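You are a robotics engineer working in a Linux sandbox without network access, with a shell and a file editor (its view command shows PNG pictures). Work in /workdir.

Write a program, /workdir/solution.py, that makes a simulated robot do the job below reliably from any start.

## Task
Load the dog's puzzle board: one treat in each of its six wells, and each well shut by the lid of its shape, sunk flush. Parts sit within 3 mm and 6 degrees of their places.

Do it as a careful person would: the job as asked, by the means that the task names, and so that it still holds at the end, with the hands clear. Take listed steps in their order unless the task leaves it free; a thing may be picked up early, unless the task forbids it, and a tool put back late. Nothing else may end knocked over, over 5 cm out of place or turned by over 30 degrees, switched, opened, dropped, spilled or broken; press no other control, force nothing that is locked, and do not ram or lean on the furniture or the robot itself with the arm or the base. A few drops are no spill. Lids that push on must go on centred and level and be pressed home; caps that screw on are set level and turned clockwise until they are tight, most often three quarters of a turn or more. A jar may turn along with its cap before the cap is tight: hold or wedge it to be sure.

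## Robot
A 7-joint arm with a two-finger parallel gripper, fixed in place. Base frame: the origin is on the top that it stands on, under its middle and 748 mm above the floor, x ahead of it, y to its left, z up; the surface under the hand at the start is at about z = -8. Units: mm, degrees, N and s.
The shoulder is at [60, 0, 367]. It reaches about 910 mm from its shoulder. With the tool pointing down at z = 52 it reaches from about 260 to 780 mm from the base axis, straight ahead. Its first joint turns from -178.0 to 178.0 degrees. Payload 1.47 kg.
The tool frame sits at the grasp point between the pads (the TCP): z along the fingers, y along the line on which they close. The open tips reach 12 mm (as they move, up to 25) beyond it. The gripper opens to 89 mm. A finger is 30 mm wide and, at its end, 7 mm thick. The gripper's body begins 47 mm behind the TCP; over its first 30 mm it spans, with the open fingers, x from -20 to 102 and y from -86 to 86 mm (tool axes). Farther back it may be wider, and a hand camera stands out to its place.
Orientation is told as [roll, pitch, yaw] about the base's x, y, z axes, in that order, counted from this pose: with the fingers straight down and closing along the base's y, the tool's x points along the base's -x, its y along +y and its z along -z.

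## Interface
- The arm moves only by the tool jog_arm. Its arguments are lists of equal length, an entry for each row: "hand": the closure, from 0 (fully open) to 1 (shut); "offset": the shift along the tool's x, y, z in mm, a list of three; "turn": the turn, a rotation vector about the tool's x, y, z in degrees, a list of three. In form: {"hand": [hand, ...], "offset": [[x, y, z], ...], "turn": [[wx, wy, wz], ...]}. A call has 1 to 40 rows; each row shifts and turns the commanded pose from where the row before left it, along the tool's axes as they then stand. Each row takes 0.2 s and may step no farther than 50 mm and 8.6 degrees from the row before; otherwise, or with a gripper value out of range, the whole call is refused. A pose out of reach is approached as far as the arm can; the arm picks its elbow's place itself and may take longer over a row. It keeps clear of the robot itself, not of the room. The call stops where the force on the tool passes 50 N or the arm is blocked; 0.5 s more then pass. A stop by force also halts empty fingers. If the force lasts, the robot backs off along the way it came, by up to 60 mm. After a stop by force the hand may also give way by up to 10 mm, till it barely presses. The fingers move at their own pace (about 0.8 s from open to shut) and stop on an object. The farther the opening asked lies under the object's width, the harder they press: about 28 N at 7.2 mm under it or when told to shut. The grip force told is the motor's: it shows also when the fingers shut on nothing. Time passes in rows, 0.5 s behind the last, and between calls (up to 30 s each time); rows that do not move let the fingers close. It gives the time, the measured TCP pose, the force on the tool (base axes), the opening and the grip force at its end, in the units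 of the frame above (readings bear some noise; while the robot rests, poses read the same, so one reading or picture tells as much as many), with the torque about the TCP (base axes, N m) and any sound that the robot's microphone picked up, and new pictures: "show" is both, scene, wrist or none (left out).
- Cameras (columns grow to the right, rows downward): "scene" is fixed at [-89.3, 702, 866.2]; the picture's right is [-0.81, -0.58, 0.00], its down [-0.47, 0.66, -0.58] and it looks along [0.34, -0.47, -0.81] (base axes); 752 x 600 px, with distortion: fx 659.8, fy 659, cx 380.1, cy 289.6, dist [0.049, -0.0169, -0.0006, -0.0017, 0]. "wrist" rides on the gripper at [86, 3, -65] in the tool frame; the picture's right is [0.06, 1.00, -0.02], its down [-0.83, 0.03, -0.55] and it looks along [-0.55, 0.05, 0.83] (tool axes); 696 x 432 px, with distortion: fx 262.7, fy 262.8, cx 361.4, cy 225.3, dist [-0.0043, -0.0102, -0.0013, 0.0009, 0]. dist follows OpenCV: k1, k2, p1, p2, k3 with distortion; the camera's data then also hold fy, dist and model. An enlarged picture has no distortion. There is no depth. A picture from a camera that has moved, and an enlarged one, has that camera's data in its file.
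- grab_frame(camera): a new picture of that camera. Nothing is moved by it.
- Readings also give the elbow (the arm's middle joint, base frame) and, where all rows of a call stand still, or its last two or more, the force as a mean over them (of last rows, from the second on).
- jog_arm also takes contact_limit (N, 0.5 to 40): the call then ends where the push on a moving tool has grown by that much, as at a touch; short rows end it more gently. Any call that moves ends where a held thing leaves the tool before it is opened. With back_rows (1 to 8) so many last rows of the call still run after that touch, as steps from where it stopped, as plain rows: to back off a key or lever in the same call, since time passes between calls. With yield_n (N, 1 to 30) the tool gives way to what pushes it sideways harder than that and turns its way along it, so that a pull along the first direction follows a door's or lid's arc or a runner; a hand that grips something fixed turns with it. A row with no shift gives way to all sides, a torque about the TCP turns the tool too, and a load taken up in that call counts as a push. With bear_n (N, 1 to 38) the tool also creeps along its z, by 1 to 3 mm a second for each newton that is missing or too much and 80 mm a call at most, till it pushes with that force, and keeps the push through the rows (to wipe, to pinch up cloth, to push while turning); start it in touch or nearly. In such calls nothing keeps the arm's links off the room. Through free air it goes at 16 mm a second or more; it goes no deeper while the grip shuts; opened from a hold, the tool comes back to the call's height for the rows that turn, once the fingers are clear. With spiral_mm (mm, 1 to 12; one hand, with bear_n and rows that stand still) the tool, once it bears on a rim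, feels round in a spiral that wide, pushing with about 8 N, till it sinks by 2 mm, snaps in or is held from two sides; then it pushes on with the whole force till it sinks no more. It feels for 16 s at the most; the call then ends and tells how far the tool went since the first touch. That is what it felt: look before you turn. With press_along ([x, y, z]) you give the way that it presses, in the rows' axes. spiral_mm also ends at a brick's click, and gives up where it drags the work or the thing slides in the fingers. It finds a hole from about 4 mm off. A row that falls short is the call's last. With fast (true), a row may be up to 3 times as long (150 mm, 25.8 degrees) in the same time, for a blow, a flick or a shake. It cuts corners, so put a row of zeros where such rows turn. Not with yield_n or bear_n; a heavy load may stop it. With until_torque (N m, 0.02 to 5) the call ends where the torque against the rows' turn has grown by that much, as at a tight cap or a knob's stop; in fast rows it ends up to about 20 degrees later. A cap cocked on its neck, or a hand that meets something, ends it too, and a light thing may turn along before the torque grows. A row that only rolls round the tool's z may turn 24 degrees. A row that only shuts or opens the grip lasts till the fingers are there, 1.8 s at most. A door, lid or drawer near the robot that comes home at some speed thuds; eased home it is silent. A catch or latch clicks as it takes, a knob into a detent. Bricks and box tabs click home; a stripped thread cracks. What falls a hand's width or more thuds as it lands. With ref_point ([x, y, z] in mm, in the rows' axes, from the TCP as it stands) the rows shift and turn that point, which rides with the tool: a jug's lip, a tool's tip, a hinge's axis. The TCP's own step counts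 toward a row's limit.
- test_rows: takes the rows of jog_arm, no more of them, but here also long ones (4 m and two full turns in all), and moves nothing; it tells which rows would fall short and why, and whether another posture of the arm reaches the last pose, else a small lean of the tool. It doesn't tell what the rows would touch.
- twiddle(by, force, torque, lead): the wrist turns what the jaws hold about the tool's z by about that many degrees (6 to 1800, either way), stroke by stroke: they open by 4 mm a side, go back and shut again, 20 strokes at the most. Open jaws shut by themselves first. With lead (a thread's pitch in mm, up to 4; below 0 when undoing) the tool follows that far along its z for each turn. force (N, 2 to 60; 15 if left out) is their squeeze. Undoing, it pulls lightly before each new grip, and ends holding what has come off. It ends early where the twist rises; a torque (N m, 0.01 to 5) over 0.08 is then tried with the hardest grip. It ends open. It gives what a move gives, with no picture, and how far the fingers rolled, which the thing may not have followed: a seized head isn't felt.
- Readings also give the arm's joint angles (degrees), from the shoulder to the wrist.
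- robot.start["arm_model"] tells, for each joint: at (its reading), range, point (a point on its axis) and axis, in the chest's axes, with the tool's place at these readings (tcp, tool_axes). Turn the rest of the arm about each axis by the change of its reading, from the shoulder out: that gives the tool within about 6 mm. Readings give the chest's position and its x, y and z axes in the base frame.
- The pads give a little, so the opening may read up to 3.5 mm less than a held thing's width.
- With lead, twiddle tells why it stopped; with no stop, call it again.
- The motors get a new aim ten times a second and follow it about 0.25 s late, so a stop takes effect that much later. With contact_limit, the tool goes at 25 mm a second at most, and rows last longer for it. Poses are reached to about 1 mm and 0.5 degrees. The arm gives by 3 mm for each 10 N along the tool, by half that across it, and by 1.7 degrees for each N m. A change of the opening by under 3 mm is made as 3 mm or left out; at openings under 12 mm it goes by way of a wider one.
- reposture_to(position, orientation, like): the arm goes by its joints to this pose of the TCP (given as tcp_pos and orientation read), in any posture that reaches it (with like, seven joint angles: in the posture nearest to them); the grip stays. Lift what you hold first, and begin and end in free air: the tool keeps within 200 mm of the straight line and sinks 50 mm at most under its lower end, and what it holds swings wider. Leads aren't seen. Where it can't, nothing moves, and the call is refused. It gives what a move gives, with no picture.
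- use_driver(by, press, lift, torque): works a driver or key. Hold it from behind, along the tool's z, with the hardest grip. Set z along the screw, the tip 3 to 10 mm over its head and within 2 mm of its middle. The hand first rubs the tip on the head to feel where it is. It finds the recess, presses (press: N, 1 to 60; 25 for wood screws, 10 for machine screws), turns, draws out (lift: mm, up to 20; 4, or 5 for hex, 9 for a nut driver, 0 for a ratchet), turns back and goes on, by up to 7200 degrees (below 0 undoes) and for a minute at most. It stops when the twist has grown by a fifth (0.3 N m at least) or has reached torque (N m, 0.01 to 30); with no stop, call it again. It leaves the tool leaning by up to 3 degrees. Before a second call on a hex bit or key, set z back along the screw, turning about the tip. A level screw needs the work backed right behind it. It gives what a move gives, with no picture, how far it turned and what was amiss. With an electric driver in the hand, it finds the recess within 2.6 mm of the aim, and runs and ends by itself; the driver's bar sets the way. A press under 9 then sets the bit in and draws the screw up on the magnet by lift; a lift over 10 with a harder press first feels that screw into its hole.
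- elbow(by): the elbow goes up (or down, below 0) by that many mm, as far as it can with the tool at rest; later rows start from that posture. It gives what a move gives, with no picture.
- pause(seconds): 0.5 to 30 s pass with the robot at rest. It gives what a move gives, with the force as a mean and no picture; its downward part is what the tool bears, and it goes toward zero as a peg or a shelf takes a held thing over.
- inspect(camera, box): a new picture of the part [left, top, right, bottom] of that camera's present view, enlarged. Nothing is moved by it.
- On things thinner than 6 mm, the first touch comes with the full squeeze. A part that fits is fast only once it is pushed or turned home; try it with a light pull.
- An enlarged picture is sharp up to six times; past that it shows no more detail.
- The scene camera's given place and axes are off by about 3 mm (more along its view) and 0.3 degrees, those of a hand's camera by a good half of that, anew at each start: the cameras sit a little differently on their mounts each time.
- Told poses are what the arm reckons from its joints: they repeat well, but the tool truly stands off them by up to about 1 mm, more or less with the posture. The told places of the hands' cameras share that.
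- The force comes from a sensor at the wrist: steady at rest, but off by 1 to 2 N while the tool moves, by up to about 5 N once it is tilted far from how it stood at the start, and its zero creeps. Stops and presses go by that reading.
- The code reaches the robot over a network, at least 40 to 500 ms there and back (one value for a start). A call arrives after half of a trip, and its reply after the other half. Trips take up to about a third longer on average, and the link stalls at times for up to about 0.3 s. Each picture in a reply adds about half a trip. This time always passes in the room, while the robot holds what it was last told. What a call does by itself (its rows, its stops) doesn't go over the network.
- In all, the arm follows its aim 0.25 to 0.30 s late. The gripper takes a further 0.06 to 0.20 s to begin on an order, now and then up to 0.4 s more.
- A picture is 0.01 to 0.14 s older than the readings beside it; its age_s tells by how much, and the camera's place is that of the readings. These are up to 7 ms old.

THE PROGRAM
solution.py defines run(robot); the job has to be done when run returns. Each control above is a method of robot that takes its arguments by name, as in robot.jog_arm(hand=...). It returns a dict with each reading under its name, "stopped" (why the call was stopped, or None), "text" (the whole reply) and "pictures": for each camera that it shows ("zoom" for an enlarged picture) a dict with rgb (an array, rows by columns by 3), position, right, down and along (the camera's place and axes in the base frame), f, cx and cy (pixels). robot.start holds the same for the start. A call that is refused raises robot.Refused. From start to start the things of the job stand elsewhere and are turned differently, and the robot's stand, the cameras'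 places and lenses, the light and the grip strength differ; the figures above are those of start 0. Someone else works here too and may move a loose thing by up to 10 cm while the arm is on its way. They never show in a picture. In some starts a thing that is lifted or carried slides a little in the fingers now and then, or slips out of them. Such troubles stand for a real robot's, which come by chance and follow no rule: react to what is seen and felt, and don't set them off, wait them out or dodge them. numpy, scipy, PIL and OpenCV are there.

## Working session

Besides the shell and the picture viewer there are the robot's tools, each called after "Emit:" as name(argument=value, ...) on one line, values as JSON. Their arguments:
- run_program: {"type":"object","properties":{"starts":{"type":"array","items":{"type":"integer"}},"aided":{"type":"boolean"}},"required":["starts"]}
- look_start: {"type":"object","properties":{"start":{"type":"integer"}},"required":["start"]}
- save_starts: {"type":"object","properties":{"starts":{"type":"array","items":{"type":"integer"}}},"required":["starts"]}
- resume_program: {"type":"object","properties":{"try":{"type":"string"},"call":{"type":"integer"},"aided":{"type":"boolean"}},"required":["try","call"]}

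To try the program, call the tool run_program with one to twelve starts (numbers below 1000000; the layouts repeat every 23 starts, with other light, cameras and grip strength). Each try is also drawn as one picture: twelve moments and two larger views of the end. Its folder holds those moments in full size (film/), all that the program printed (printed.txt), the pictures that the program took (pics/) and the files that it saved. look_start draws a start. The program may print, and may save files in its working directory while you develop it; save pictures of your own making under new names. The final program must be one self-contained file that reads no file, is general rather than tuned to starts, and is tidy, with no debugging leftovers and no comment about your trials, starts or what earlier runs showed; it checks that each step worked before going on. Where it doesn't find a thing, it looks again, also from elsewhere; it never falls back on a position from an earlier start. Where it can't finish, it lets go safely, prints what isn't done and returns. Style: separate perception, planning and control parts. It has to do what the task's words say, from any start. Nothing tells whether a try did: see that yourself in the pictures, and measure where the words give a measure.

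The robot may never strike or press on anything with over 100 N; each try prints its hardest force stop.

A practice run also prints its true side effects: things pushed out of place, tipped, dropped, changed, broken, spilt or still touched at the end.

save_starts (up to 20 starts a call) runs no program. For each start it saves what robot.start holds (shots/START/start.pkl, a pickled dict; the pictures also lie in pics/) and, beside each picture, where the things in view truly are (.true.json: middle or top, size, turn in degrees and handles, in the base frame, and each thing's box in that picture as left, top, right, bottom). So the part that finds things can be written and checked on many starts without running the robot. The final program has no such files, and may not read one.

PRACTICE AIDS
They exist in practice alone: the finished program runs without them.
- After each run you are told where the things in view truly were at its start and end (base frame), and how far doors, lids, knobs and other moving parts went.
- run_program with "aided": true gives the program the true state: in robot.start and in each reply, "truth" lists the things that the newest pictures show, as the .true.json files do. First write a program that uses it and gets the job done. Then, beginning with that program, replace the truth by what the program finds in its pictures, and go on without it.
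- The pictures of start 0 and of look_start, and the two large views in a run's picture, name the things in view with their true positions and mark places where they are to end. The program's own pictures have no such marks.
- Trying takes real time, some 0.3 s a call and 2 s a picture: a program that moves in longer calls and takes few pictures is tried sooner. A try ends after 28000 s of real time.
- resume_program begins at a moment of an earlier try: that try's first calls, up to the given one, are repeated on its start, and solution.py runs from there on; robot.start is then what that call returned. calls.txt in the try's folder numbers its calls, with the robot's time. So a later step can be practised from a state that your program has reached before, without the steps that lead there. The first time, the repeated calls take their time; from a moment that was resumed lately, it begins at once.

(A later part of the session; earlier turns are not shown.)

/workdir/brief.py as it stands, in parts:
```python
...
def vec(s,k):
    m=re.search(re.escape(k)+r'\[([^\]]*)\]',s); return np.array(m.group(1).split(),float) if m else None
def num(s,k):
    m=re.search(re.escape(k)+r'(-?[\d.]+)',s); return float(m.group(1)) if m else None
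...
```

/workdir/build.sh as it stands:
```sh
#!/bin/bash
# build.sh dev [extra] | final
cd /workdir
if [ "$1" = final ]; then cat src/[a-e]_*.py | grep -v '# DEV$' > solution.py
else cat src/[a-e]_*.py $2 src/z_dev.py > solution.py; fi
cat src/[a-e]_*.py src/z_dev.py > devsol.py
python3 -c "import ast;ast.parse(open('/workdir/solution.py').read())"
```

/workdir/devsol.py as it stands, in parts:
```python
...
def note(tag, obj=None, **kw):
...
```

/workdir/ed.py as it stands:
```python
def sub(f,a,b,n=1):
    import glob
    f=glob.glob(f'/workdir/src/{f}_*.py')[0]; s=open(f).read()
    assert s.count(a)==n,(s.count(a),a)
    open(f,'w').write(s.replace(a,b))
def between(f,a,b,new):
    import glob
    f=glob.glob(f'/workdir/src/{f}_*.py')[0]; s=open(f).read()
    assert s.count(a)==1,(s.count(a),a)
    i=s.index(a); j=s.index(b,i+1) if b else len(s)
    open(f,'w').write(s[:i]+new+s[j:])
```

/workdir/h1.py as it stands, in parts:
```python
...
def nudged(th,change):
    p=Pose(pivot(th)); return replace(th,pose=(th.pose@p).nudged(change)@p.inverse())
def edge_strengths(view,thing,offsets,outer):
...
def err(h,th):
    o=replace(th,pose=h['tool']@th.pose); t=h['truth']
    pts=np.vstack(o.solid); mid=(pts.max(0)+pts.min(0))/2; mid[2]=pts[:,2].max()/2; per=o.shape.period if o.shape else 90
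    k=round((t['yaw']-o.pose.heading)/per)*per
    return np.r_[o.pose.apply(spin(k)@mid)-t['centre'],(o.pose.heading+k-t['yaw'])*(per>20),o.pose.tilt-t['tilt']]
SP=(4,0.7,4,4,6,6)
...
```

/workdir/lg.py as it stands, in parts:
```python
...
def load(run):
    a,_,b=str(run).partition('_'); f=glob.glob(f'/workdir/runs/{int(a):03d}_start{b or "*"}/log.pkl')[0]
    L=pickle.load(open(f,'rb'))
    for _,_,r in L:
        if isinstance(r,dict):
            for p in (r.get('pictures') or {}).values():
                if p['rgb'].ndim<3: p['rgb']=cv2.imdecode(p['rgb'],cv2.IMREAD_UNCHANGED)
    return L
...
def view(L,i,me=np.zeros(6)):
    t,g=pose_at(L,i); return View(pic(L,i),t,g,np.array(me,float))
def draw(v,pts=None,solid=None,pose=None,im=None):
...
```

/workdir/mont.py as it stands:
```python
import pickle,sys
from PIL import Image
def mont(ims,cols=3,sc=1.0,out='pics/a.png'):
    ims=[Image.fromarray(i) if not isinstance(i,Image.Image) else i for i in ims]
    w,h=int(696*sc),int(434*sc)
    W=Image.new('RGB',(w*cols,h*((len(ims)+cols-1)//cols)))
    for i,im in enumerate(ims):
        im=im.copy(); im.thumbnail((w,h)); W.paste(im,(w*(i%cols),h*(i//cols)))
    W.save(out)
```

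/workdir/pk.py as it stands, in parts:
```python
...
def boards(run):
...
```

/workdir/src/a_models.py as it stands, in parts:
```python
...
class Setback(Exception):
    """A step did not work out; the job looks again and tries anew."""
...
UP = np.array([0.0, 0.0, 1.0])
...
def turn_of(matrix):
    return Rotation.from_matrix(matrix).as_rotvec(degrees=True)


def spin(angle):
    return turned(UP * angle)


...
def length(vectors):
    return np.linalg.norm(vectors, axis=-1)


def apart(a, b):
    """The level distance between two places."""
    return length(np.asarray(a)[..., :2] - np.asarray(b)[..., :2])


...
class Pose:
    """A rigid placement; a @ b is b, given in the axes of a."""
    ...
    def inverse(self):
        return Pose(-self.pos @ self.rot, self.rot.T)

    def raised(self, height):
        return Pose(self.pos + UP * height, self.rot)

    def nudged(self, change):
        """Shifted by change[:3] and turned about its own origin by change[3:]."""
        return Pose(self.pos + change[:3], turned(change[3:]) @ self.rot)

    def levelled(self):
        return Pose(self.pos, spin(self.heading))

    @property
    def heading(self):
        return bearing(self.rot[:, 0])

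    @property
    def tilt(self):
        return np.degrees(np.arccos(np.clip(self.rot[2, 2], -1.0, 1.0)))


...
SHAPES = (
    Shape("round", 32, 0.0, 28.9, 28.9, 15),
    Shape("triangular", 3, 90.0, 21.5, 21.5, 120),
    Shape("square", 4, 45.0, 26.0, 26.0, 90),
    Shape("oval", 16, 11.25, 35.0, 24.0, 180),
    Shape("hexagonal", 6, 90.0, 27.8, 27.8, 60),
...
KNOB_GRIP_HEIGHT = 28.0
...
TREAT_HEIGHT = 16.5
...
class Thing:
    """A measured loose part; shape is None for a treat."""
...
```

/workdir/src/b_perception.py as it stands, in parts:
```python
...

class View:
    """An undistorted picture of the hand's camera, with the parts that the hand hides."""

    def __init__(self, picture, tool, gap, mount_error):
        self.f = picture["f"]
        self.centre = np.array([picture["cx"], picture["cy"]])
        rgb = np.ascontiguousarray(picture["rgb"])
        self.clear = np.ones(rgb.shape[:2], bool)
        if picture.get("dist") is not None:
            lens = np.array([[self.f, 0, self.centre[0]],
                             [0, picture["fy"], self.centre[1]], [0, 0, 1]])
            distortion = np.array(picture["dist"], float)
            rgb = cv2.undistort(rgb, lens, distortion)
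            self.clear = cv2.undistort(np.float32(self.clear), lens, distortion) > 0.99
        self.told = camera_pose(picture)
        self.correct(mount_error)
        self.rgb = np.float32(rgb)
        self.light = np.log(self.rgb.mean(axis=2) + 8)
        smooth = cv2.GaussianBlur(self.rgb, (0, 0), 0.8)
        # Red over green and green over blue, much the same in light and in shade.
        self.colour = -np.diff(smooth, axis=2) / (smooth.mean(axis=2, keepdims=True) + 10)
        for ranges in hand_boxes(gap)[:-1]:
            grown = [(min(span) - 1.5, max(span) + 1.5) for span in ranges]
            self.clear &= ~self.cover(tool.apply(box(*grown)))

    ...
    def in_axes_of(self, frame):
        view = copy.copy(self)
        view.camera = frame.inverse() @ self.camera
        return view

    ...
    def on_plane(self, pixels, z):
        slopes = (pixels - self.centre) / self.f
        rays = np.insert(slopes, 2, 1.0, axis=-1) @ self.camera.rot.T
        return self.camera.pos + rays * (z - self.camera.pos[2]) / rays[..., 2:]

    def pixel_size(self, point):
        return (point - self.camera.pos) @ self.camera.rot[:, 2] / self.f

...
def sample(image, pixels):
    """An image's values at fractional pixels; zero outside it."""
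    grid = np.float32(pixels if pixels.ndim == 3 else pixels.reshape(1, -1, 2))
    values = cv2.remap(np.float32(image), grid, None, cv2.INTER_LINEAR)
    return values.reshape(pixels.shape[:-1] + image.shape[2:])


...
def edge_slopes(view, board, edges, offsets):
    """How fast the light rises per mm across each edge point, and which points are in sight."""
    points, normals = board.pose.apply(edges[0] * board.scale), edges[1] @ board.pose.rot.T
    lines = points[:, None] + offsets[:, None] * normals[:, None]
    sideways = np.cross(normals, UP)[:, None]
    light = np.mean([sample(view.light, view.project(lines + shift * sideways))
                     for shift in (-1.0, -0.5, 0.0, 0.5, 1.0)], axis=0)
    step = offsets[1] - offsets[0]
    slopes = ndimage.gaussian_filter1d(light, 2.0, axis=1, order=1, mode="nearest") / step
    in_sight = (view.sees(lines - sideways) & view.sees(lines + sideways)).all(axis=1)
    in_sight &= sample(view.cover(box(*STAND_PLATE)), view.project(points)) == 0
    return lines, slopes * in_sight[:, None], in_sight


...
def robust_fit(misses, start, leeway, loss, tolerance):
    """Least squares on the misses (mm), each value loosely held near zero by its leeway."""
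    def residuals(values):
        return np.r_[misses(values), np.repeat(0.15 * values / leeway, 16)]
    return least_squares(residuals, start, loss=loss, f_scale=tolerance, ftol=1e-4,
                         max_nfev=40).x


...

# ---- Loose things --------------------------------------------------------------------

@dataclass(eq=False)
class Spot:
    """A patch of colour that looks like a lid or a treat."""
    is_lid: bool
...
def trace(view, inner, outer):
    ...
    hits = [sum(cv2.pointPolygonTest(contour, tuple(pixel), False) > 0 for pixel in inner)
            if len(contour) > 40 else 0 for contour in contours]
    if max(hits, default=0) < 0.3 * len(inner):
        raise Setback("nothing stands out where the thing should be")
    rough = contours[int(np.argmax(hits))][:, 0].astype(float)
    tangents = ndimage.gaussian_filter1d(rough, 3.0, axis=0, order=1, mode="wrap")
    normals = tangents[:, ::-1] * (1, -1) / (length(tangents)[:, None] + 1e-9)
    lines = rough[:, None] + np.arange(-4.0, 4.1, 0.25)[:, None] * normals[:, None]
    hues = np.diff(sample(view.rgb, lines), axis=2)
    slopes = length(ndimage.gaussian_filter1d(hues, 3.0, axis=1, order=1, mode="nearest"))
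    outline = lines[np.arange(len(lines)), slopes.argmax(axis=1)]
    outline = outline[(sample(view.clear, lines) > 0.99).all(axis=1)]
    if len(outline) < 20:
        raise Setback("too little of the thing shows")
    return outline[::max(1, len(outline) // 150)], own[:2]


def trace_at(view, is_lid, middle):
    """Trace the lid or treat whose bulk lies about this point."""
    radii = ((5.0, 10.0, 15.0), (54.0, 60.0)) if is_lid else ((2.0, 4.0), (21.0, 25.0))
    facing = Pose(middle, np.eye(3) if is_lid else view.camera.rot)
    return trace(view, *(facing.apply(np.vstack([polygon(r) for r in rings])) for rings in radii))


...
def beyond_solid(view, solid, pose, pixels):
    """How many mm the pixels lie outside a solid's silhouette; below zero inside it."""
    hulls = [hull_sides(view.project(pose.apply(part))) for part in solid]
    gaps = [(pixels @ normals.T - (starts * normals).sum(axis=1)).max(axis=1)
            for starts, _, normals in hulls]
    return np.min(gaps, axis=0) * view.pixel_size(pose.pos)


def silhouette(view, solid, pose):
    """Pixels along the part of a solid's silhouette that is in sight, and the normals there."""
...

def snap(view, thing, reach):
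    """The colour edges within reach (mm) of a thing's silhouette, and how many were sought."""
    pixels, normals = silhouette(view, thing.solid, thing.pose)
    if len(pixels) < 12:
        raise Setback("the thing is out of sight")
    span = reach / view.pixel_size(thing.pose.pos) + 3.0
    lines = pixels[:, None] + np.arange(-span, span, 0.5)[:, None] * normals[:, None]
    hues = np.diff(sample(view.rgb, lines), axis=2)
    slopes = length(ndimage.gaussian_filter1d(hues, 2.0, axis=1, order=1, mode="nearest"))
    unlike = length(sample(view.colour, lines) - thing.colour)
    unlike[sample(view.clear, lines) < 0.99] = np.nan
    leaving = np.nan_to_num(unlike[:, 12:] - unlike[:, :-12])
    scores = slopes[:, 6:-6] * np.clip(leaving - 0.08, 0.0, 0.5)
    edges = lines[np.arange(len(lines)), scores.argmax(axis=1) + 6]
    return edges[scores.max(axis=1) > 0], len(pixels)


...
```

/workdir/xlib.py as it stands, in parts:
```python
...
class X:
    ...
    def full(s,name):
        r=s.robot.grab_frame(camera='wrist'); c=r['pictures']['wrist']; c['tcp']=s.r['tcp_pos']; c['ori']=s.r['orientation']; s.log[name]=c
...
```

View /workdir/pics/a.png

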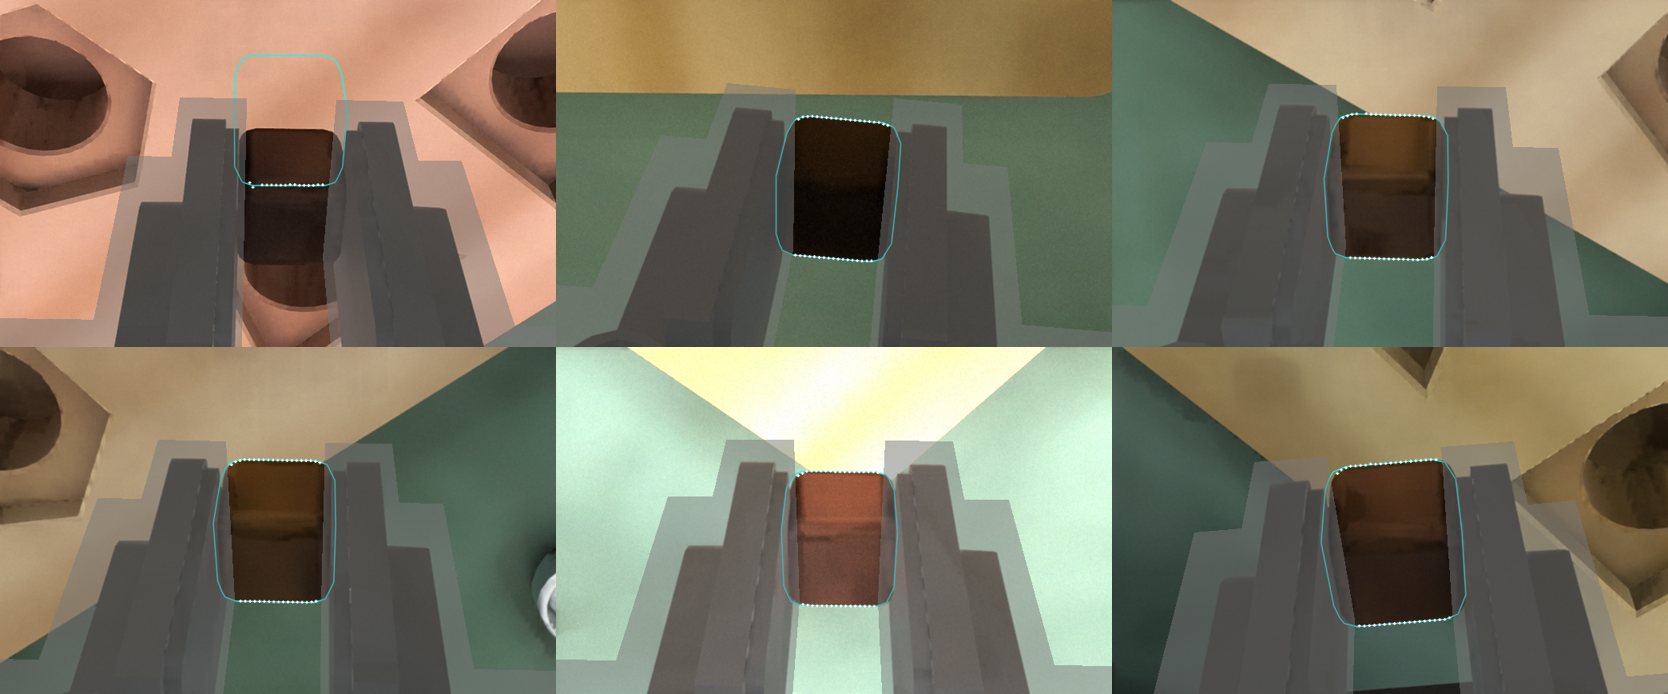

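```bash
cd /workdir && cat pk.py; cp -r src src_bak14; python3 - <<'E'
from ed import *
sub('a','''    @property
    def width(self):''','''    def nudged(self, change):
        """Shifted by change[:3] and turned by change[3:] about the place where it is gripped."""
        pivot = Pose(UP * (KNOB_GRIP_HEIGHT if self.shape else 0.75 * TREAT_HEIGHT) * self.scale)
        return replace(self, pose=(self.pose @ pivot).nudged(change) @ pivot.inverse())

    @property
    def width(self):''')
between('b','def snap(view, thing, reach):',None,'''def edge_strengths(view, thing, pixels, normals, offsets):
    """How much like an edge of the thing (0 to 1) it looks at offsets (mm) out from the pixels."""
    across = normals[:, None] / view.pixel_size(thing.pose.pos)
    lines = pixels[:, None] + offsets[:, None] * across
    rgb = np.mean([sample(view.rgb, lines + shift * across[..., ::-1] * (1, -1))
                   for shift in np.linspace(-0.8, 0.8, 7)], axis=0)
    slopes = length(slope(np.log(rgb + 12), 2.5)) / EDGE_STEP
    leaving = slope(length(colour_of(rgb) - thing.colour), 5.0) / EDGE_STEP
    peaks = ((slopes == ndimage.maximum_filter1d(slopes, 11))
             & (ndimage.minimum_filter1d(sample(view.clear, lines), 15) > 0.99))
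    return peaks * np.interp(slopes, (0.08, 0.24), (0, 1)) * np.interp(leaving, (0, 0.12), (0.5, 1))


def gather_edges(view, thing, offsets):
    """For points on a thing's edges: the edge strengths across each, how far it moves for each
    part of a change of pose, and whether it is on the outline or is the top edge of a lid."""
    for part in [thing, replace(thing, sunk=True)]:
        pixels, normals = silhouette(view, part.solid, part.pose)
        if part is not thing:
            inner = beyond_solid(view, thing.solid, thing.pose, pixels) < -1.0
            pixels, normals = pixels[inner], normals[inner]
        if len(pixels) >= 12:
            gaps = np.array([beyond_solid(view, part.solid, part.nudged(change).pose, pixels)
                             for change in 0.1 * np.eye(7, 6)])
            yield (edge_strengths(view, thing, pixels, normals, offsets),
                   (gaps[6] - gaps[:6]).T / 0.1, np.full(len(pixels), part is thing))
        elif part is thing:
            raise Setback("the thing is out of sight")


def follow(thing, views, spread, reaches=(14.0, 6.0, 2.0)):
    """The thing as views show it, and the share of its outline that fits in the last of them.

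    Many trial poses, scattered by spread about the known one, each settle on the edges nearest
    to them; the one that finds the most support wins.
    """
    change, stiffness = np.zeros(6), np.power(spread, -2.0)
    scatter = np.random.default_rng(0).normal(size=(400, 6)) * np.linspace(0, spread, 400)
    for reach in reaches:
        offsets = np.arange(-reach, reach, EDGE_STEP)
        edges = [(strengths, rates, outline & (view is views[-1])) for view in views
                 for strengths, rates, outline in gather_edges(view, thing.nudged(change), offsets)]
        strengths, rates, judged = map(np.concatenate, zip(*edges))
        _, nearest = ndimage.distance_transform_edt(strengths < 0.15, (1e4, 1), False, True)
        rows, trials = np.arange(len(rates)), scatter * reach / 8
        for tolerance in (2.0, 2.0, 1.5, 1.0, 1.0, 0.7, 0.5, 0.5, 0.5):
            expected = trials @ rates.T
            found = nearest[rows, np.searchsorted(offsets[:-1], expected)]
            misses = (offsets[found] - expected) / tolerance
            support = strengths[rows, found] / (1 + misses ** 2) ** 2
            pull = (support * offsets[found]) @ rates - stiffness * change
            trials = np.linalg.solve((support[:, None] * rates.T) @ rates + np.diag(stiffness),
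                                     pull[..., None])[..., 0]
        best = np.argmax(support.mean(axis=1) - 0.003 * (change + trials) ** 2 @ stiffness)
        change = change + trials[best]
    return thing.nudged(change), np.mean(support[best, judged] > 0.1)


def fit_outline(thing, view, outline, leeway):
    """How many mm a thing misses a traced outline by when it is laid into it, and that thing."""
    def misses(change):
        return beyond_solid(view, solid, thing.nudged(change).pose, outline)

    solid = thing.solid
    change = robust_fit(misses, np.zeros(6), leeway, "soft_l1", 1.0)
    change = robust_fit(misses, change, leeway, "cauchy", 0.3)
    return np.minimum(np.abs(misses(change)), 3.0).mean(), thing.nudged(change)


def recognise(view, spot, board, shapes):
    """The lid (of one of these shapes) or the treat at a spot, from one view from above."""
    outline, colour = trace_at(view, spot.is_lid, spot.pos)
    ground = board.ground(spot.pos)
    middle = view.on_plane(outline, ground + 9.0).mean(axis=0)
    guesses = [Thing(shape, board.scale, Pose([*middle[:2], ground], spin(heading)), colour)
               for shape in (shapes if spot.is_lid else [None])
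               for heading in range(0, shape.period if shape else 90, 30)]
    lying_flat, lying_askew = (1.0, 0.3, 0.75), (30.0, 40.0, 0.65 if spot.is_lid else 0.55)
    for rise, tilt, needed in (lying_flat, lying_askew):
        fits = [fit_outline(guess, view, outline, (50, 50, rise, tilt, tilt, 200))
                for guess in guesses]
        _, thing = min(fits, key=lambda fit: fit[0])
        thing, agreement = follow(thing, [view], np.minimum((3, 3, rise, tilt, tilt, 5), 5.0),
                                  reaches=(4.0, 2.0))
        note("recognise", thing, agreement=agreement, misfit=_, next=min([m for m, t in fits if t.shape != thing.shape], default=0))  # DEV
        if agreement > needed:
            break
    else:
        raise Setback("the spot is no part of the puzzle")
    # One view tells little of the height, but nothing lies under the ground.
    thing.pose = thing.pose.raised(max(0.0, ground - thing.pose.pos[2]))
    thing.sunk = any(well.shape == thing.shape and sits_in(view, board, well, thing)
                     for well in board.wells if apart(board.seat(well).pos, spot.pos) < 20)
    return thing


def pin_down(thing, views):
    """The thing's pose from the view that it was recognised in and one from another side."""
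    tilt = min(5.0, (5.0 if thing.shape else 0.5) + thing.pose.tilt)
    thing, agreement = follow(thing, views, (2, 2, 5, tilt, tilt, 4))
    note("pin", thing, agreement=agreement)  # DEV
    if agreement < 0.6:
        raise Setback("the thing no longer lies as it was seen")
    return thing if thing.pose.tilt > 3.5 else replace(thing, pose=thing.pose.levelled())


def find_in_hand(view, tool, held):
    """A held thing as it sits now; it may have slid, or swung between the pads."""
    thing, agreement = follow(held, [view.in_axes_of(tool)], (4, 0.7, 4, 4, 6, 6))
    note("held", replace(thing, pose=tool @ thing.pose), agreement=agreement, change=np.r_[thing.pose.pos - held.pose.pos, turn_of(thing.pose.rot @ held.pose.rot.T)])  # DEV
    if agreement < (0.8 if held.shape else 0.4):
        raise Setback("the held thing is hard to make out")
    return thing


def sits_in(view, board, well, lid):
    """Whether the lid's top shows just where it does when it is sunk in the well."""
    seat = board.seat(well)
    seen, agreement = follow(replace(lid, pose=seat, sunk=True), [view],
                             (2, 2, 0.01, 0.01, 0.01, 2), reaches=(5.0, 2.0))
    offset = seat.inverse() @ seen.pose
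    note("sits", well=well.shape.name, agreement=agreement, off=offset.pos, turn=turn_of(offset.rot))  # DEV
    return agreement > 0.6 and length(offset.pos) < 2.5 and abs(offset.heading) < 6.0


''')
sub('b','''        smooth = cv2.GaussianBlur(self.rgb, (0, 0), 0.8)
        # Red over green and green over blue, much the same in light and in shade.
        self.colour = -np.diff(smooth, axis=2) / (smooth.mean(axis=2, keepdims=True) + 10)
''','''        self.colour = colour_of(cv2.GaussianBlur(self.rgb, (0, 0), 0.8))
''')
sub('b','''class View:''','''def colour_of(rgb):
    """Red over green and green over blue, much the same in light and in shade."""
    return -np.diff(rgb) / (rgb.mean(axis=-1, keepdims=True) + 10)


def slope(profiles, blur):
    """The rise from sample to sample along each profile."""
    return ndimage.gaussian_filter1d(profiles, blur, axis=1, order=1, mode="nearest")


class View:''')
sub('b','''    slopes = ndimage.gaussian_filter1d(light, 2.0, axis=1, order=1, mode="nearest") / step
''','''    slopes = slope(light, 2.0) / step
''')
sub('b','''    hues = np.diff(sample(view.rgb, lines), axis=2)
    slopes = length(ndimage.gaussian_filter1d(hues, 3.0, axis=1, order=1, mode="nearest"))
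''','''    slopes = length(slope(np.diff(sample(view.rgb, lines)), 3.0))
''')
sub('b','''# ---- Loose things --------------------------------------------------------------------
''','''# ---- Loose things --------------------------------------------------------------------

EDGE_STEP = 0.1

''')
E
./build.sh dev
cat > h2.py <<'E'
"""In-hand benchmark with simulated slides."""
from lg import *
from h1 import err
import sys,time
devsol.note=lambda *a,**k:None
H=[h for h in pickle.load(open('held.pkl','rb')) if (h['thing'].shape is not None)==(sys.argv[1]=='lid')]
rng=np.random.default_rng(1); E=[]; D=[]; A=[]; t0=time.time(); SP=(4, 0.7, 4, 4, 6, 6)
for h in H:
    v=View(h['pic'],h['tool'],h['gap'],h['me']).in_axes_of(h['tool'])
    th,a=follow(h['thing'],[v],SP); e=err(h,th); E.append(e); A.append(a)
    nm=th.shape.name if th.shape else 'treat'
    if abs(e[:3]).max()>2 or abs(e[3:]).max()>2.5 or a<.85: print(h['run'],h['n'],nm,f'a={a:.2f}',e)
    for j in range(3):
        t2,a2=follow(th.nudged(rng.normal(size=6)*(3,0.3,4,3,5,5)),[v],SP); d=th.pose.inverse()@t2.pose; D.append([length(d.pos[:2]),d.tilt,abs(d.heading)*(nm!='round')])
        if (D[-1][0]>1.5 or D[-1][1]>3.5) if th.shape else D[-1][0]>4.5: print('   pert',h['run'],h['n'],nm,f'a={a2:.2f}',np.array(D[-1]))
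print('mean',np.mean(E,0),'sd',np.std(E,0),'pert 50/90/99',np.percentile(D,[50,90,99],axis=0).T.round(2).tolist(),'agree',np.percentile(A,[0,5,50]),f'{(time.time()-t0)/len(H)/4:.2f}s')
E
export OMP_NUM_THREADS=1; python3 h2.py lid > /tmp/o1 & python3 h2.py treat > /tmp/o2; wait; tail -15 /tmp/o1; tail -15 /tmp/o2
```

```text
"""Collect rectified pocket patches from the logs."""
from lg import *
import re,pickle,sys
from brief import vec,num
def boards(run):
    a,_,b=run.partition('_'); wells=None; me=np.zeros(6); out=[]
    for s in open(f'runs/{int(a):03d}_start{b}/notes.txt'):
        m=re.match(r'\[(\d+) t=\d+\] (\w+)',s)
        if not m: continue
        i,tag=int(m.group(1)),m.group(2)
        if tag in('find_board','calibrate'):
            if "wells=[" in s:
                ws=eval(s.split('wells=')[1]); wells=[Well(next(x for x in SHAPES if x.name.startswith(n)),Pose(WELL_PLACES[j],spin(h))) for j,(n,h) in enumerate(ws)]
            B=Board(Pose(vec(s,tag+' '),spin(num(s,' h='))),num(s,' k='),wells)
            if tag=='calibrate': me=vec(s,'mount=')
        if wells: out.append((i,tag,s,B,me))
    return out
if __name__=='__main__':
    D={}
    for run in sys.argv[2:]:
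        L=load(run); rec=[]; tc=[]; first=None
        for i,tag,s,B,me in boards(run):
            if tag=='recognise' and 'dog treat' in s:
                v=view(L,i,me); p=vec(s,'treat ')+UP*12
                tc.append(np.median(sample(v.rgb,v.project(p+polygon(3.))),axis=0))
            if tag=='find_board' and first is None:
                first=i; v=view(L,i,me)
                for w in B.wells: rec.append((i,w.shape.name,'top0',sample(v.rgb,v.project(B.seat(w).apply(level_grid(np.zeros(3),90,.5)*B.scale)))))
            if tag=='pocket':
                w=next(w for w in B.wells if w.shape.name in s); v=view(L,i,me)
                rec.append((i,w.shape.name,'top' if v.camera.pos[2]>280 else 'near',sample(v.rgb,v.project(B.seat(w).apply(level_grid(np.zeros(3),90,.5)*B.scale)))))
        D[run]=(np.array(tc),rec)
    pickle.dump(D,open('pockets.pkl','wb'))
   pert 8_1 152 square a=0.85 [2.32 7.55 0.88]
   pert 8_8 139 square a=0.72 [ 5.87 21.53  0.54]
   pert 9_4 213 triangular a=0.99 [2.2  7.95 1.75]
   pert 14_26 233 oval a=0.77 [ 0.77 10.83  2.07]
   pert 14_30 309 triangular a=0.81 [ 8.09 23.36  4.74]
14_534 141 triangular a=0.99 [-0.33  2.08 -1.61  0.71  2.88]
mean [-0.72 -0.12 -0.67  0.01  0.3 ] sd [0.6  0.56 0.49 0.45 0.54] pert 50/90/99 [[0.08, 0.2, 2.22], [0.36, 0.89, 8.49], [0.08, 0.52, 1.64]] agree [0.94 0.98 1.  ] 0.11s
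   pert 8_2 35 treat a=1.00 [ 8.15 17.62  2.26]
   pert 9_10 82 treat a=1.00 [ 5.26 11.32  5.13]
9_11 147 treat a=1.00 [-1.3  -0.41 -1.31 -1.77 -8.13]
   pert 9_4 91 treat a=0.76 [4.89 4.45 1.1 ]
   pert 9_5 151 treat a=0.88 [ 5.71 12.26  4.87]
   pert 14_29 81 treat a=1.00 [ 5.81 14.91  2.33]
   pert 14_29 115 treat a=1.00 [ 6.34 15.52  1.97]
   pert 14_30 125 treat a=1.00 [ 6.59 15.56  0.01]
mean [-0.36  0.03  0.01  0.11  0.12] sd [0.5  0.46 0.55 0.38 0.87] pert 50/90/99 [[1.0, 2.38, 5.8], [4.5, 8.37, 14.88], [1.88, 4.96, 8.01]] agree [0.94 0.97 1.  ] 0.03s
```

```bash
cd /workdir && cat > h3.py <<'E'
"""Replay recognise / pin / sits on logs."""
from lg import *
from h1 import err
from pk import boards
from brief import vec,num
import sys,re
N={}
devsol.note=lambda tag,o=None,**k:N.__setitem__(tag,k)
runs=[f'{int(m[1])}_{m[2]}' for m in (re.search(r'(\d+)_start(\d+)',f) for f in sorted(glob.glob('runs/0*_start*/notes.txt'))) if int(m[1])>=int(sys.argv[2])][int(sys.argv[1])::2]
E={True:[],False:[]}; A={'recognise':[],'pin':[],'sits':[]}
for run in runs:
    L=load(run); last=None; cols={}
    for i,tag,s,B,me in boards(run):
        if tag=='recognise' and i!=last:
            last=i; lid='dog treat' not in s; v0=view(L,i,me); p=vec(s.split('] ',1)[1],' ')
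            try: th=recognise(v0,Spot(lid,np.r_[p[:2],B.foot+12]),B,SHAPES)
            except Setback as e: print(run,i,e,N.get('recognise'),'was',num(s,'agreement=')); th=None; continue
            A[tag].append(N[tag]['agreement']); cols[th.shape]=th
            if A[tag][-1]<.85: print(run,i,tag,lid,N[tag])
        if tag=='pin' and th:
            try: t2=pin_down(th,[v0,view(L,i,me)])
            except Setback as e: print(run,i,e,N['pin'],'was',num(s,'agreement=')); continue
            A[tag].append(N[tag]['agreement']); nm=th.shape.name if th.shape else 'dog treat'
            t=min([t for t in L[i][2]['truth'] if t['name'].startswith(nm)],key=lambda t:apart(t['centre'],t2.pose.pos))
            e=err(dict(tool=Pose(),truth=t),t2); E[th.shape is not None].append(e)
            if abs(e).max()>2.3 or A[tag][-1]<.8: print(run,i,'pin',nm,e,A[tag][-1].round(2),'was',vec(s,'ERR '))
        if tag=='sits':
            w=next(w for w in B.wells if w.shape.name in s)
            if w.shape not in cols: continue
            ok=sits_in(view(L,i,me),B,w,cols[w.shape]); A[tag].append(N[tag]['agreement'])
            if not ok or A[tag][-1]<.75 or length(N[tag]['off'])>2: print(run,i,w.shape.name,N[tag],'was',num(s,'agreement='))
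for k in E: print(k,len(E[k]),np.mean(E[k],0),np.std(E[k],0))
for k in A: print(k,len(A[k]),np.percentile(A[k],[0,2,10,50]))
E
export OMP_NUM_THREADS=1; python3 h3.py 0 8 > /tmp/o1 2>&1 & python3 h3.py 1 8 > /tmp/o2 2>&1; wait; cat /tmp/o1 /tmp/o2 | sed 's/np.float64//g; s/array//g; s/  */ /g' | cut -c1-170
```

```text
8_1 64 pin dog treat [-1.18 -0.16 3. 1.52 0. ] 0.99 was [-1.07 -0.12 2.84]
8_1 103 pin dog treat [-0.85 -1.07 3.54 0.69 0. ] 0.98 was [-0.71 -1.17 3.37]
8_1 146 pin square [-0.36 1.61 -2.58 0.23 4.63] 0.63 was [-1.32 -0.04 -1.68]
8_1 182 round {'well': 'round', 'agreement': (0.9868995633187773), 'off': ([-2.23, 0.02, 0. ]), 'turn': ([ 0. , -0. , 0.05])} was 1.0
8_7 55 recognise False {'agreement': (0.7628865979381443), 'misfit': (0.8763236356451414), 'next': 0}
8_7 57 the thing no longer lies as it was seen {'agreement': (0.5204081632653061)} was 0.98
9_11 141 pin dog treat [-0.04 -0.7 0.47 -0.04 -9. ] 0.96 was [-0.12 -0.73 0.59]
9_5 201 recognise False {'agreement': (0.8404255319148937), 'misfit': (0.4126227693211115), 'next': 0}
9_5 205 the thing is out of sight {'agreement': (0.1411764705882353), 'misfit': (1.3102658782678054), 'next': 0} was 0.32
9_5 209 recognise False {'agreement': (0.776595744680851), 'misfit': (0.4202641564102345), 'next': 0}
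Traceback (most recent call last):
 File "/workdir/h3.py", line 16, in <module>
 try: th=recognise(v0,Spot(lid,np.r_[p[:2],B.foot+12]),B,SHAPES)
 ~~~~~~~~~^^^^^^^^^^^^^^^^^^^^^^^^^^^^^^^^^^^^^^^^^^^^^^
 File "/workdir/devsol.py", line 834, in recognise
 thing, agreement = follow(thing, [view], np.minimum((3, 3, rise, tilt, tilt, 5), 5.0),
 ~~~~~~^^^^^^^^^^^^^^^^^^^^^^^^^^^^^^^^^^^^^^^^^^^^^^^^^^^^^^^^^^^^^
 File "/workdir/devsol.py", line 793, in follow
 for strengths, rates, outline in gather_edges(view, thing.nudged(change), offsets)]
 ~~~~~~~~~~~~^^^^^^^^^^^^^^^^^^^^^^^^^^^^^^^^^^^^^
 File "/workdir/devsol.py", line 769, in gather_edges
 pixels, normals = silhouette(view, part.solid, part.pose)
 ~~~~~~~~~~^^^^^^^^^^^^^^^^^^^^^^^^^^^^^
 File "/workdir/devsol.py", line 747, in silhouette
 & (sample(view.clear, pixels + 4 * normals) > 0.99)
 ~~~~~~^^^^^^^^^^^^^^^^^^^^^^^^^^^^^^^^^^
 File "/workdir/devsol.py", line 355, in sample
 values = cv2.remap(np.float32(image), grid, None, cv2.INTER_LINEAR)
cv2.error: OpenCV(4.12.0) /io/opencv/modules/imgproc/src/imgwarp.cpp:1703: error: (-215:Assertion failed) !_map1.empty() in function 'remap'

8_2 289 square {'well': 'square', 'agreement': (0.9963898916967509), 'off': ([1.97, 0.72, 0. ]), 'turn': ([-0. , -0. , 0.01])} was 0.92
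8_8 309 triangular {'well': 'triangular', 'agreement': (0.9539473684210527), 'off': ([-2.03, -1.4 , 0. ]), 'turn': ([-0. , 0. , -0.14])} was 0.98
9_4 280 triangular {'well': 'triangular', 'agreement': (0.9926470588235294), 'off': ([-2.06, -1.67, -0. ]), 'turn': ([ 0. , 0. , -0.22])} was 0.99
14_120 133 pin triangular [-0.64 0.56 0.14 0.11 0. ] 0.66 was [-0.5 0. 0.36]
14_26 346 square {'well': 'square', 'agreement': (0.9421487603305785), 'off': ([-1.97, -0.82, 0. ]), 'turn': ([ 0. , -0. , -0.02])} was 1.0
14_30 184 pin triangular [-0.37 -0.23 -0.21 0.5 0. ] 0.69 was [-0.41 -0.49 -0.26]
14_34 277 triangular {'well': 'triangular', 'agreement': (0.9575971731448764), 'off': ([-1.81, -1.92, 0. ]), 'turn': ([-0. , 0. , 0.17])} was 0.98
14_34 285 triangular {'well': 'triangular', 'agreement': (0.9646643109540636), 'off': ([ 1.77, -1.78, 0. ]), 'turn': ([-0. , -0. , 0.2])} was 0.99
14_34 301 triangular {'well': 'triangular', 'agreement': (0.9222614840989399), 'off': ([-1.64, -1.79, 0. ]), 'turn': ([-0. , 0. , 0.26])} was 0.99
14_34 315 triangular {'well': 'triangular', 'agreement': (0.8881118881118881), 'off': ([ 1.7 , -1.69, 0. ]), 'turn': ([-0. , 0. , 0.33])} was 0.99
14_34 339 triangular {'well': 'triangular', 'agreement': (0.7412587412587412), 'off': ([-1.77, -1.79, 0. ]), 'turn': ([-0. , 0. , 0.16])} was 0.99
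14_34 375 triangular {'well': 'triangular', 'agreement': (0.8531468531468531), 'off': ([ 1.74, -1.71, 0. ]), 'turn': ([-0. , 0. , 0.28])} was 0.99
14_34 411 triangular {'well': 'triangular', 'agreement': (0.8846153846153846), 'off': ([ 1.75, -1.73, 0. ]), 'turn': ([-0. , 0. , 0.25])} was 0.99
True 55 [-0.26 -0.01 0.02 -0. 0. ] [0.56 0.47 0.56 0.29 0. ]
False 48 [ 0.02 0.13 0.56 -0.03 0. ] [0.45 0.51 0.62 0.51 0. ]
recognise 109 [0.93 0.95 0.99 1. ]
pin 103 [0.66 0.81 0.92 1. ]
sits 164 [0.74 0.79 0.89 0.98]
```

```bash
cd /workdir && cat > t8.py <<'E'
from lg import *
from pk import boards
from brief import vec,num
devsol.note=lambda *a,**k:None
ims=[]
for run,n in (('8_1',146),('8_7',57),('14_120',133),('14_30',184)):
    L=load(run)
    for i,tag,s,B,me in boards(run):
        if tag=='recognise': r=(i,s)
        if tag=='pin' and i==n:
            v0=view(L,r[0],me); p=vec(r[1].split('] ',1)[1],' ')
            th=recognise(v0,Spot('dog treat' not in s,np.r_[p[:2],B.foot+12]),B,SHAPES); v=view(L,i,me)
            t2,a=follow(th,[v0,v],(2,2,5,5,5,4))
            for vv in (v0,v):
                im=draw(vv,None,t2.solid,t2.pose)
                px,nn=silhouette(vv,t2.solid,t2.pose); off=np.arange(-6,6,.1); st=edge_strengths(vv,t2,px,nn,off)
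                for a,b in np.argwhere(st>.15):
                    q=px[a]+off[b]*nn[a]/vv.pixel_size(t2.pose.pos); cv2.circle(im,tuple(np.int32(q)),1,(255,0,255) if st[a,b]>.7 else (0,0,255),-1)
                ims.append(im)
mont(ims,4,0.7)
E
python3 t8.py
```

```text
(no output)
```

View /workdir/pics/a.png

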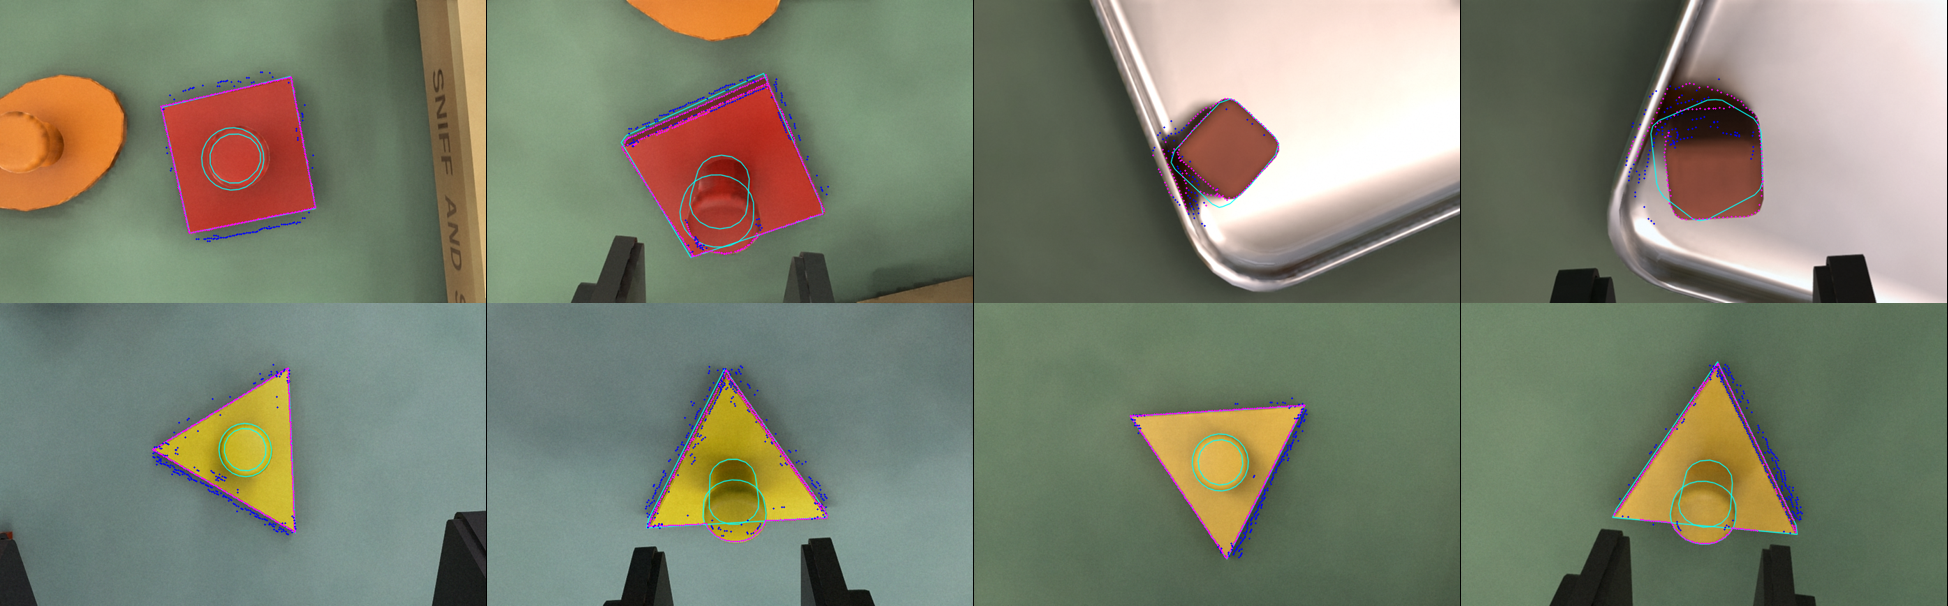

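```bash
cd /workdir && python3 - <<'E'
from ed import *
between('b','    slopes = length(slope(np.log(rgb + 12), 2.5)) / EDGE_STEP','def gather_edges','''    light = rgb.mean(axis=2)
    slopes = length(slope(np.dstack([np.diff(rgb), LW * light]), 2.5)) / EDGE_STEP
    peaks = ((slopes == ndimage.maximum_filter1d(slopes, 11))
             & (ndimage.minimum_filter1d(sample(view.clear, lines), 15) > 0.99))
    leaving = slope(length(colour_of(rgb) - thing.colour), 5.0) / EDGE_STEP
    return (peaks * np.interp(slopes / (light + 10), (G0, 3 * G0), (0.0, 1.0))
            * np.interp(leaving, (0.0, 0.12), (BASE, 1.0)))


''')
sub('b','EDGE_STEP = 0.1\n','''EDGE_STEP = 0.1
import os; LW, G0, BASE = eval(os.environ.get("PP", "0.25,0.035,0.4"))  # DEV
''')
E
./build.sh dev; sed -i 's/except Setback as e/except (Setback,cv2.error) as e/' h3.py
cat > hall.sh <<'E'
export OMP_NUM_THREADS=1
(python3 h3.py 0 8; python3 h2.py lid) > /tmp/o1 2>&1 & (python3 h3.py 1 8;  python3 h2.py treat) > /tmp/o2 2>&1; wait; cat /tmp/o1 /tmp/o2 | sed 's/np.float64//g; s/array//g; s/  */ /g; s/\(\.[0-9][0-9]\)[0-9]*/\1/g' | cut -c1-170
E
time bash hall.sh
```

```text
8_1 64 pin dog treat [-1.22 -0.11 2.96 1.74 0. ] 0.98 was [-1.07 -0.12 2.84]
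8_1 103 pin dog treat [-0.86 -1.07 3.55 0.4 0. ] 1.0 was [-0.71 -1.17 3.37]
8_1 146 pin square [-0.92 0.49 -1.73 0.13 0. ] 0.68 was [-1.32 -0.04 -1.68]
8_1 283 pentagonal {'well': 'pentagonal', 'agreement': (0.64), 'off': ([-0.64, -0.82, 0. ]), 'turn': ([ 0. , -0. , -0.15])} was 0.8
8_7 55 recognise False {'agreement': (0.74), 'misfit': (0.87), 'next': 0}
8_7 57 the thing no longer lies as it was seen {'agreement': (0.54)} was 0.98
8_7 174 the thing no longer lies as it was seen {'agreement': (0.54)} was 1.0
9_1 278 pentagonal {'well': 'pentagonal', 'agreement': (0.74), 'off': ([-0.09, -0.25, 0. ]), 'turn': ([ 0. , -0. , 0.43])} was 1.0
9_11 141 pin dog treat [-0.08 -0.66 0.38 0.13 -9. ] 0.99 was [-0.12 -0.73 0.59]
9_5 201 recognise False {'agreement': (0.83), 'misfit': (0.41), 'next': 0}
9_5 205 the thing is out of sight {'agreement': (0.14), 'misfit': (1.31), 'next': 0} was 0.32
9_5 209 recognise False {'agreement': (0.79), 'misfit': (0.42), 'next': 0}
9_5 214 OpenCV(4.12.0) /io/opencv/modules/imgproc/src/imgwarp.cpp:1703: error: (-215:Assertion failed) !_map1.empty() in function 'remap'
 {'agreement': (0.24), 'misfit': (1.23), 'next': 0} was 0.32
9_5 234 recognise False {'agreement': (0.84), 'misfit': (0.38), 'next': 0}
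9_5 238 the thing is out of sight {'agreement': (0.84), 'misfit': (0.38), 'next': 0} was 0.42
14_258 157 the thing no longer lies as it was seen {'agreement': (0.09)} was 0.0
14_534 97 pin dog treat [ 0.93 -0.47 2.51 0.87 0. ] 1.0 was [ 0.91 -0.42 2.6 ]
14_534 135 the thing no longer lies as it was seen {'agreement': (0.54)} was 1.0
14_534 179 the thing no longer lies as it was seen {'agreement': (0.0)} was 0.0
14_534 183 square {'well': 'square', 'agreement': (0.54), 'off': ([-0.71, -0.64, 0. ]), 'turn': ([0. , 0. , 0.23])} was 0.55
14_534 183 triangular {'well': 'triangular', 'agreement': (0.67), 'off': ([-3.1 , -1.68, 0. ]), 'turn': ([-0. , 0. , -0.22])} was 0.65
14_534 213 triangular {'well': 'triangular', 'agreement': (0.66), 'off': ([-2.45, -1.3 , 0. ]), 'turn': ([-0. , -0. , -0.16])} was 0.63
True 31 [-0.37 -0.23 -0.46 0.07 0. ] [0.42 0.48 0.71 0.31 0. ]
False 56 [-0.23 -0.1 0.61 0.19 -0.16] [0.58 0.51 0.87 0.56 1.19]
recognise 95 [0.74 0.83 1. 1. ]
pin 87 [0.68 0.86 0.97 1. ]
sits 61 [0.54 0.65 0.76 0.99]
 pert 8_1 152 square a=0.86 [2.32 7.34 0.85]
 pert 9_1 150 square a=0.86 [2.17 7.19 0.83]
 pert 9_10 176 square a=0.77 [6.69 6.37 0.02]
 pert 9_4 213 triangular a=1.00 [2.26 7.77 1.66]
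 pert 14_30 291 triangular a=0.27 [2.01 6.76 2.87]
 pert 14_30 309 triangular a=0.43 [4.81 7.18 3.34]
 pert 14_30 309 triangular a=0.26 [2.04 4.53 1.06]
 pert 14_30 315 triangular a=0.99 [ 3.33 10.64 4.15]
 pert 14_30 321 triangular a=0.98 [ 3.35 10.55 4.14]
 pert 14_30 327 triangular a=0.99 [2.75 9.12 3.45]
mean [-0.61 -0.14 -0.48 -0.04 0.22] sd [0.62 0.52 0.52 0.38 0.37] pert 50/90/99 [[0.08, 0.22, 3.33], [0.35, 0.92, 8.03], [0.09, 0.52, 3.36]] agree [0.94 0.98 1. ] 0.10s
8_2 289 round {'well': 'round', 'agreement': (0.59), 'off': ([0.64, 0.33, 0. ]), 'turn': ([-0. , 0. , 0.09])} was 0.98
8_2 289 pentagonal {'well': 'pentagonal', 'agreement': (0.68), 'off': ([1.36, 0.6 , 0. ]), 'turn': ([ 0. , -0. , 0.42])} was 0.72
8_8 309 triangular {'well': 'triangular', 'agreement': (0.70), 'off': ([ 0.27, -0.02, -0. ]), 'turn': ([ 0. , -0. , -0.16])} was 0.98
9_10 266 pentagonal {'well': 'pentagonal', 'agreement': (0.72), 'off': ([-0.9 , 0.43, 0. ]), 'turn': ([ 0. , -0. , 0.23])} was 0.83
9_10 266 triangular {'well': 'triangular', 'agreement': (0.71), 'off': ([-1.21, -0. , 0. ]), 'turn': ([-0. , 0. , 0.18])} was 1.0
9_4 280 square {'well': 'square', 'agreement': (0.74), 'off': ([ 0.15, -0.3 , -0. ]), 'turn': ([0. , 0. , 0.32])} was 0.75
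14_120 220 pin hexagonal [-0.22 -0.15 0.41 0.54 0. ] 0.65 was [ 0.39 -0.03 0.94]
14_26 350 round {'well': 'round', 'agreement': (0.57), 'off': ([-0.39, -0.33, 0. ]), 'turn': ([ 0. , -0. , -0.13])} was 0.7
14_30 184 pin triangular [-0.4 -0.21 -0.3 0.51 0. ] 0.64 was [-0.41 -0.49 -0.26]
True 55 [-0.25 -0.02 0.02 -0.02 0. ] [0.55 0.46 0.51 0.31 0. ]
False 48 [ 0.02 0.15 0.56 -0.08 0. ] [0.45 0.51 0.63 0.41 0. ]
recognise 109 [0.94 0.97 1. 1. ]
pin 103 [0.64 0.81 0.94 1. ]
sits 164 [0.58 0.7 0.8 0.98]
 pert 8_2 35 treat a=1.00 [ 8.12 17.64 2.33]
 pert 9_10 82 treat a=1.00 [ 5.35 11.17 5.04]
9_11 147 treat a=1.00 [-1. -0.45 -1.02 -1.84 -8.2 ]
 pert 9_5 151 treat a=0.97 [ 5.77 12.08 5.05]
 pert 14_258 54 treat a=0.54 [5.56 5.79 4.79]
 pert 14_29 81 treat a=1.00 [ 5.84 14.83 2.43]
 pert 14_29 115 treat a=1.00 [ 6.33 15.4 2.16]
 pert 14_30 125 treat a=1.00 [ 6.59 15.51 0.09]
mean [-0.18 0.03 0.24 0.1 0.1 ] sd [0.46 0.43 0.53 0.4 0.87] pert 50/90/99 [[1.0, 2.45, 5.83], [4.67, 8.3, 14.78], [1.93, 4.97, 7.94]] agree [0.88 0.97 1. ] 0.03s
real	1m29.624s
user	2m50.444s
sys	0m0.753s
```

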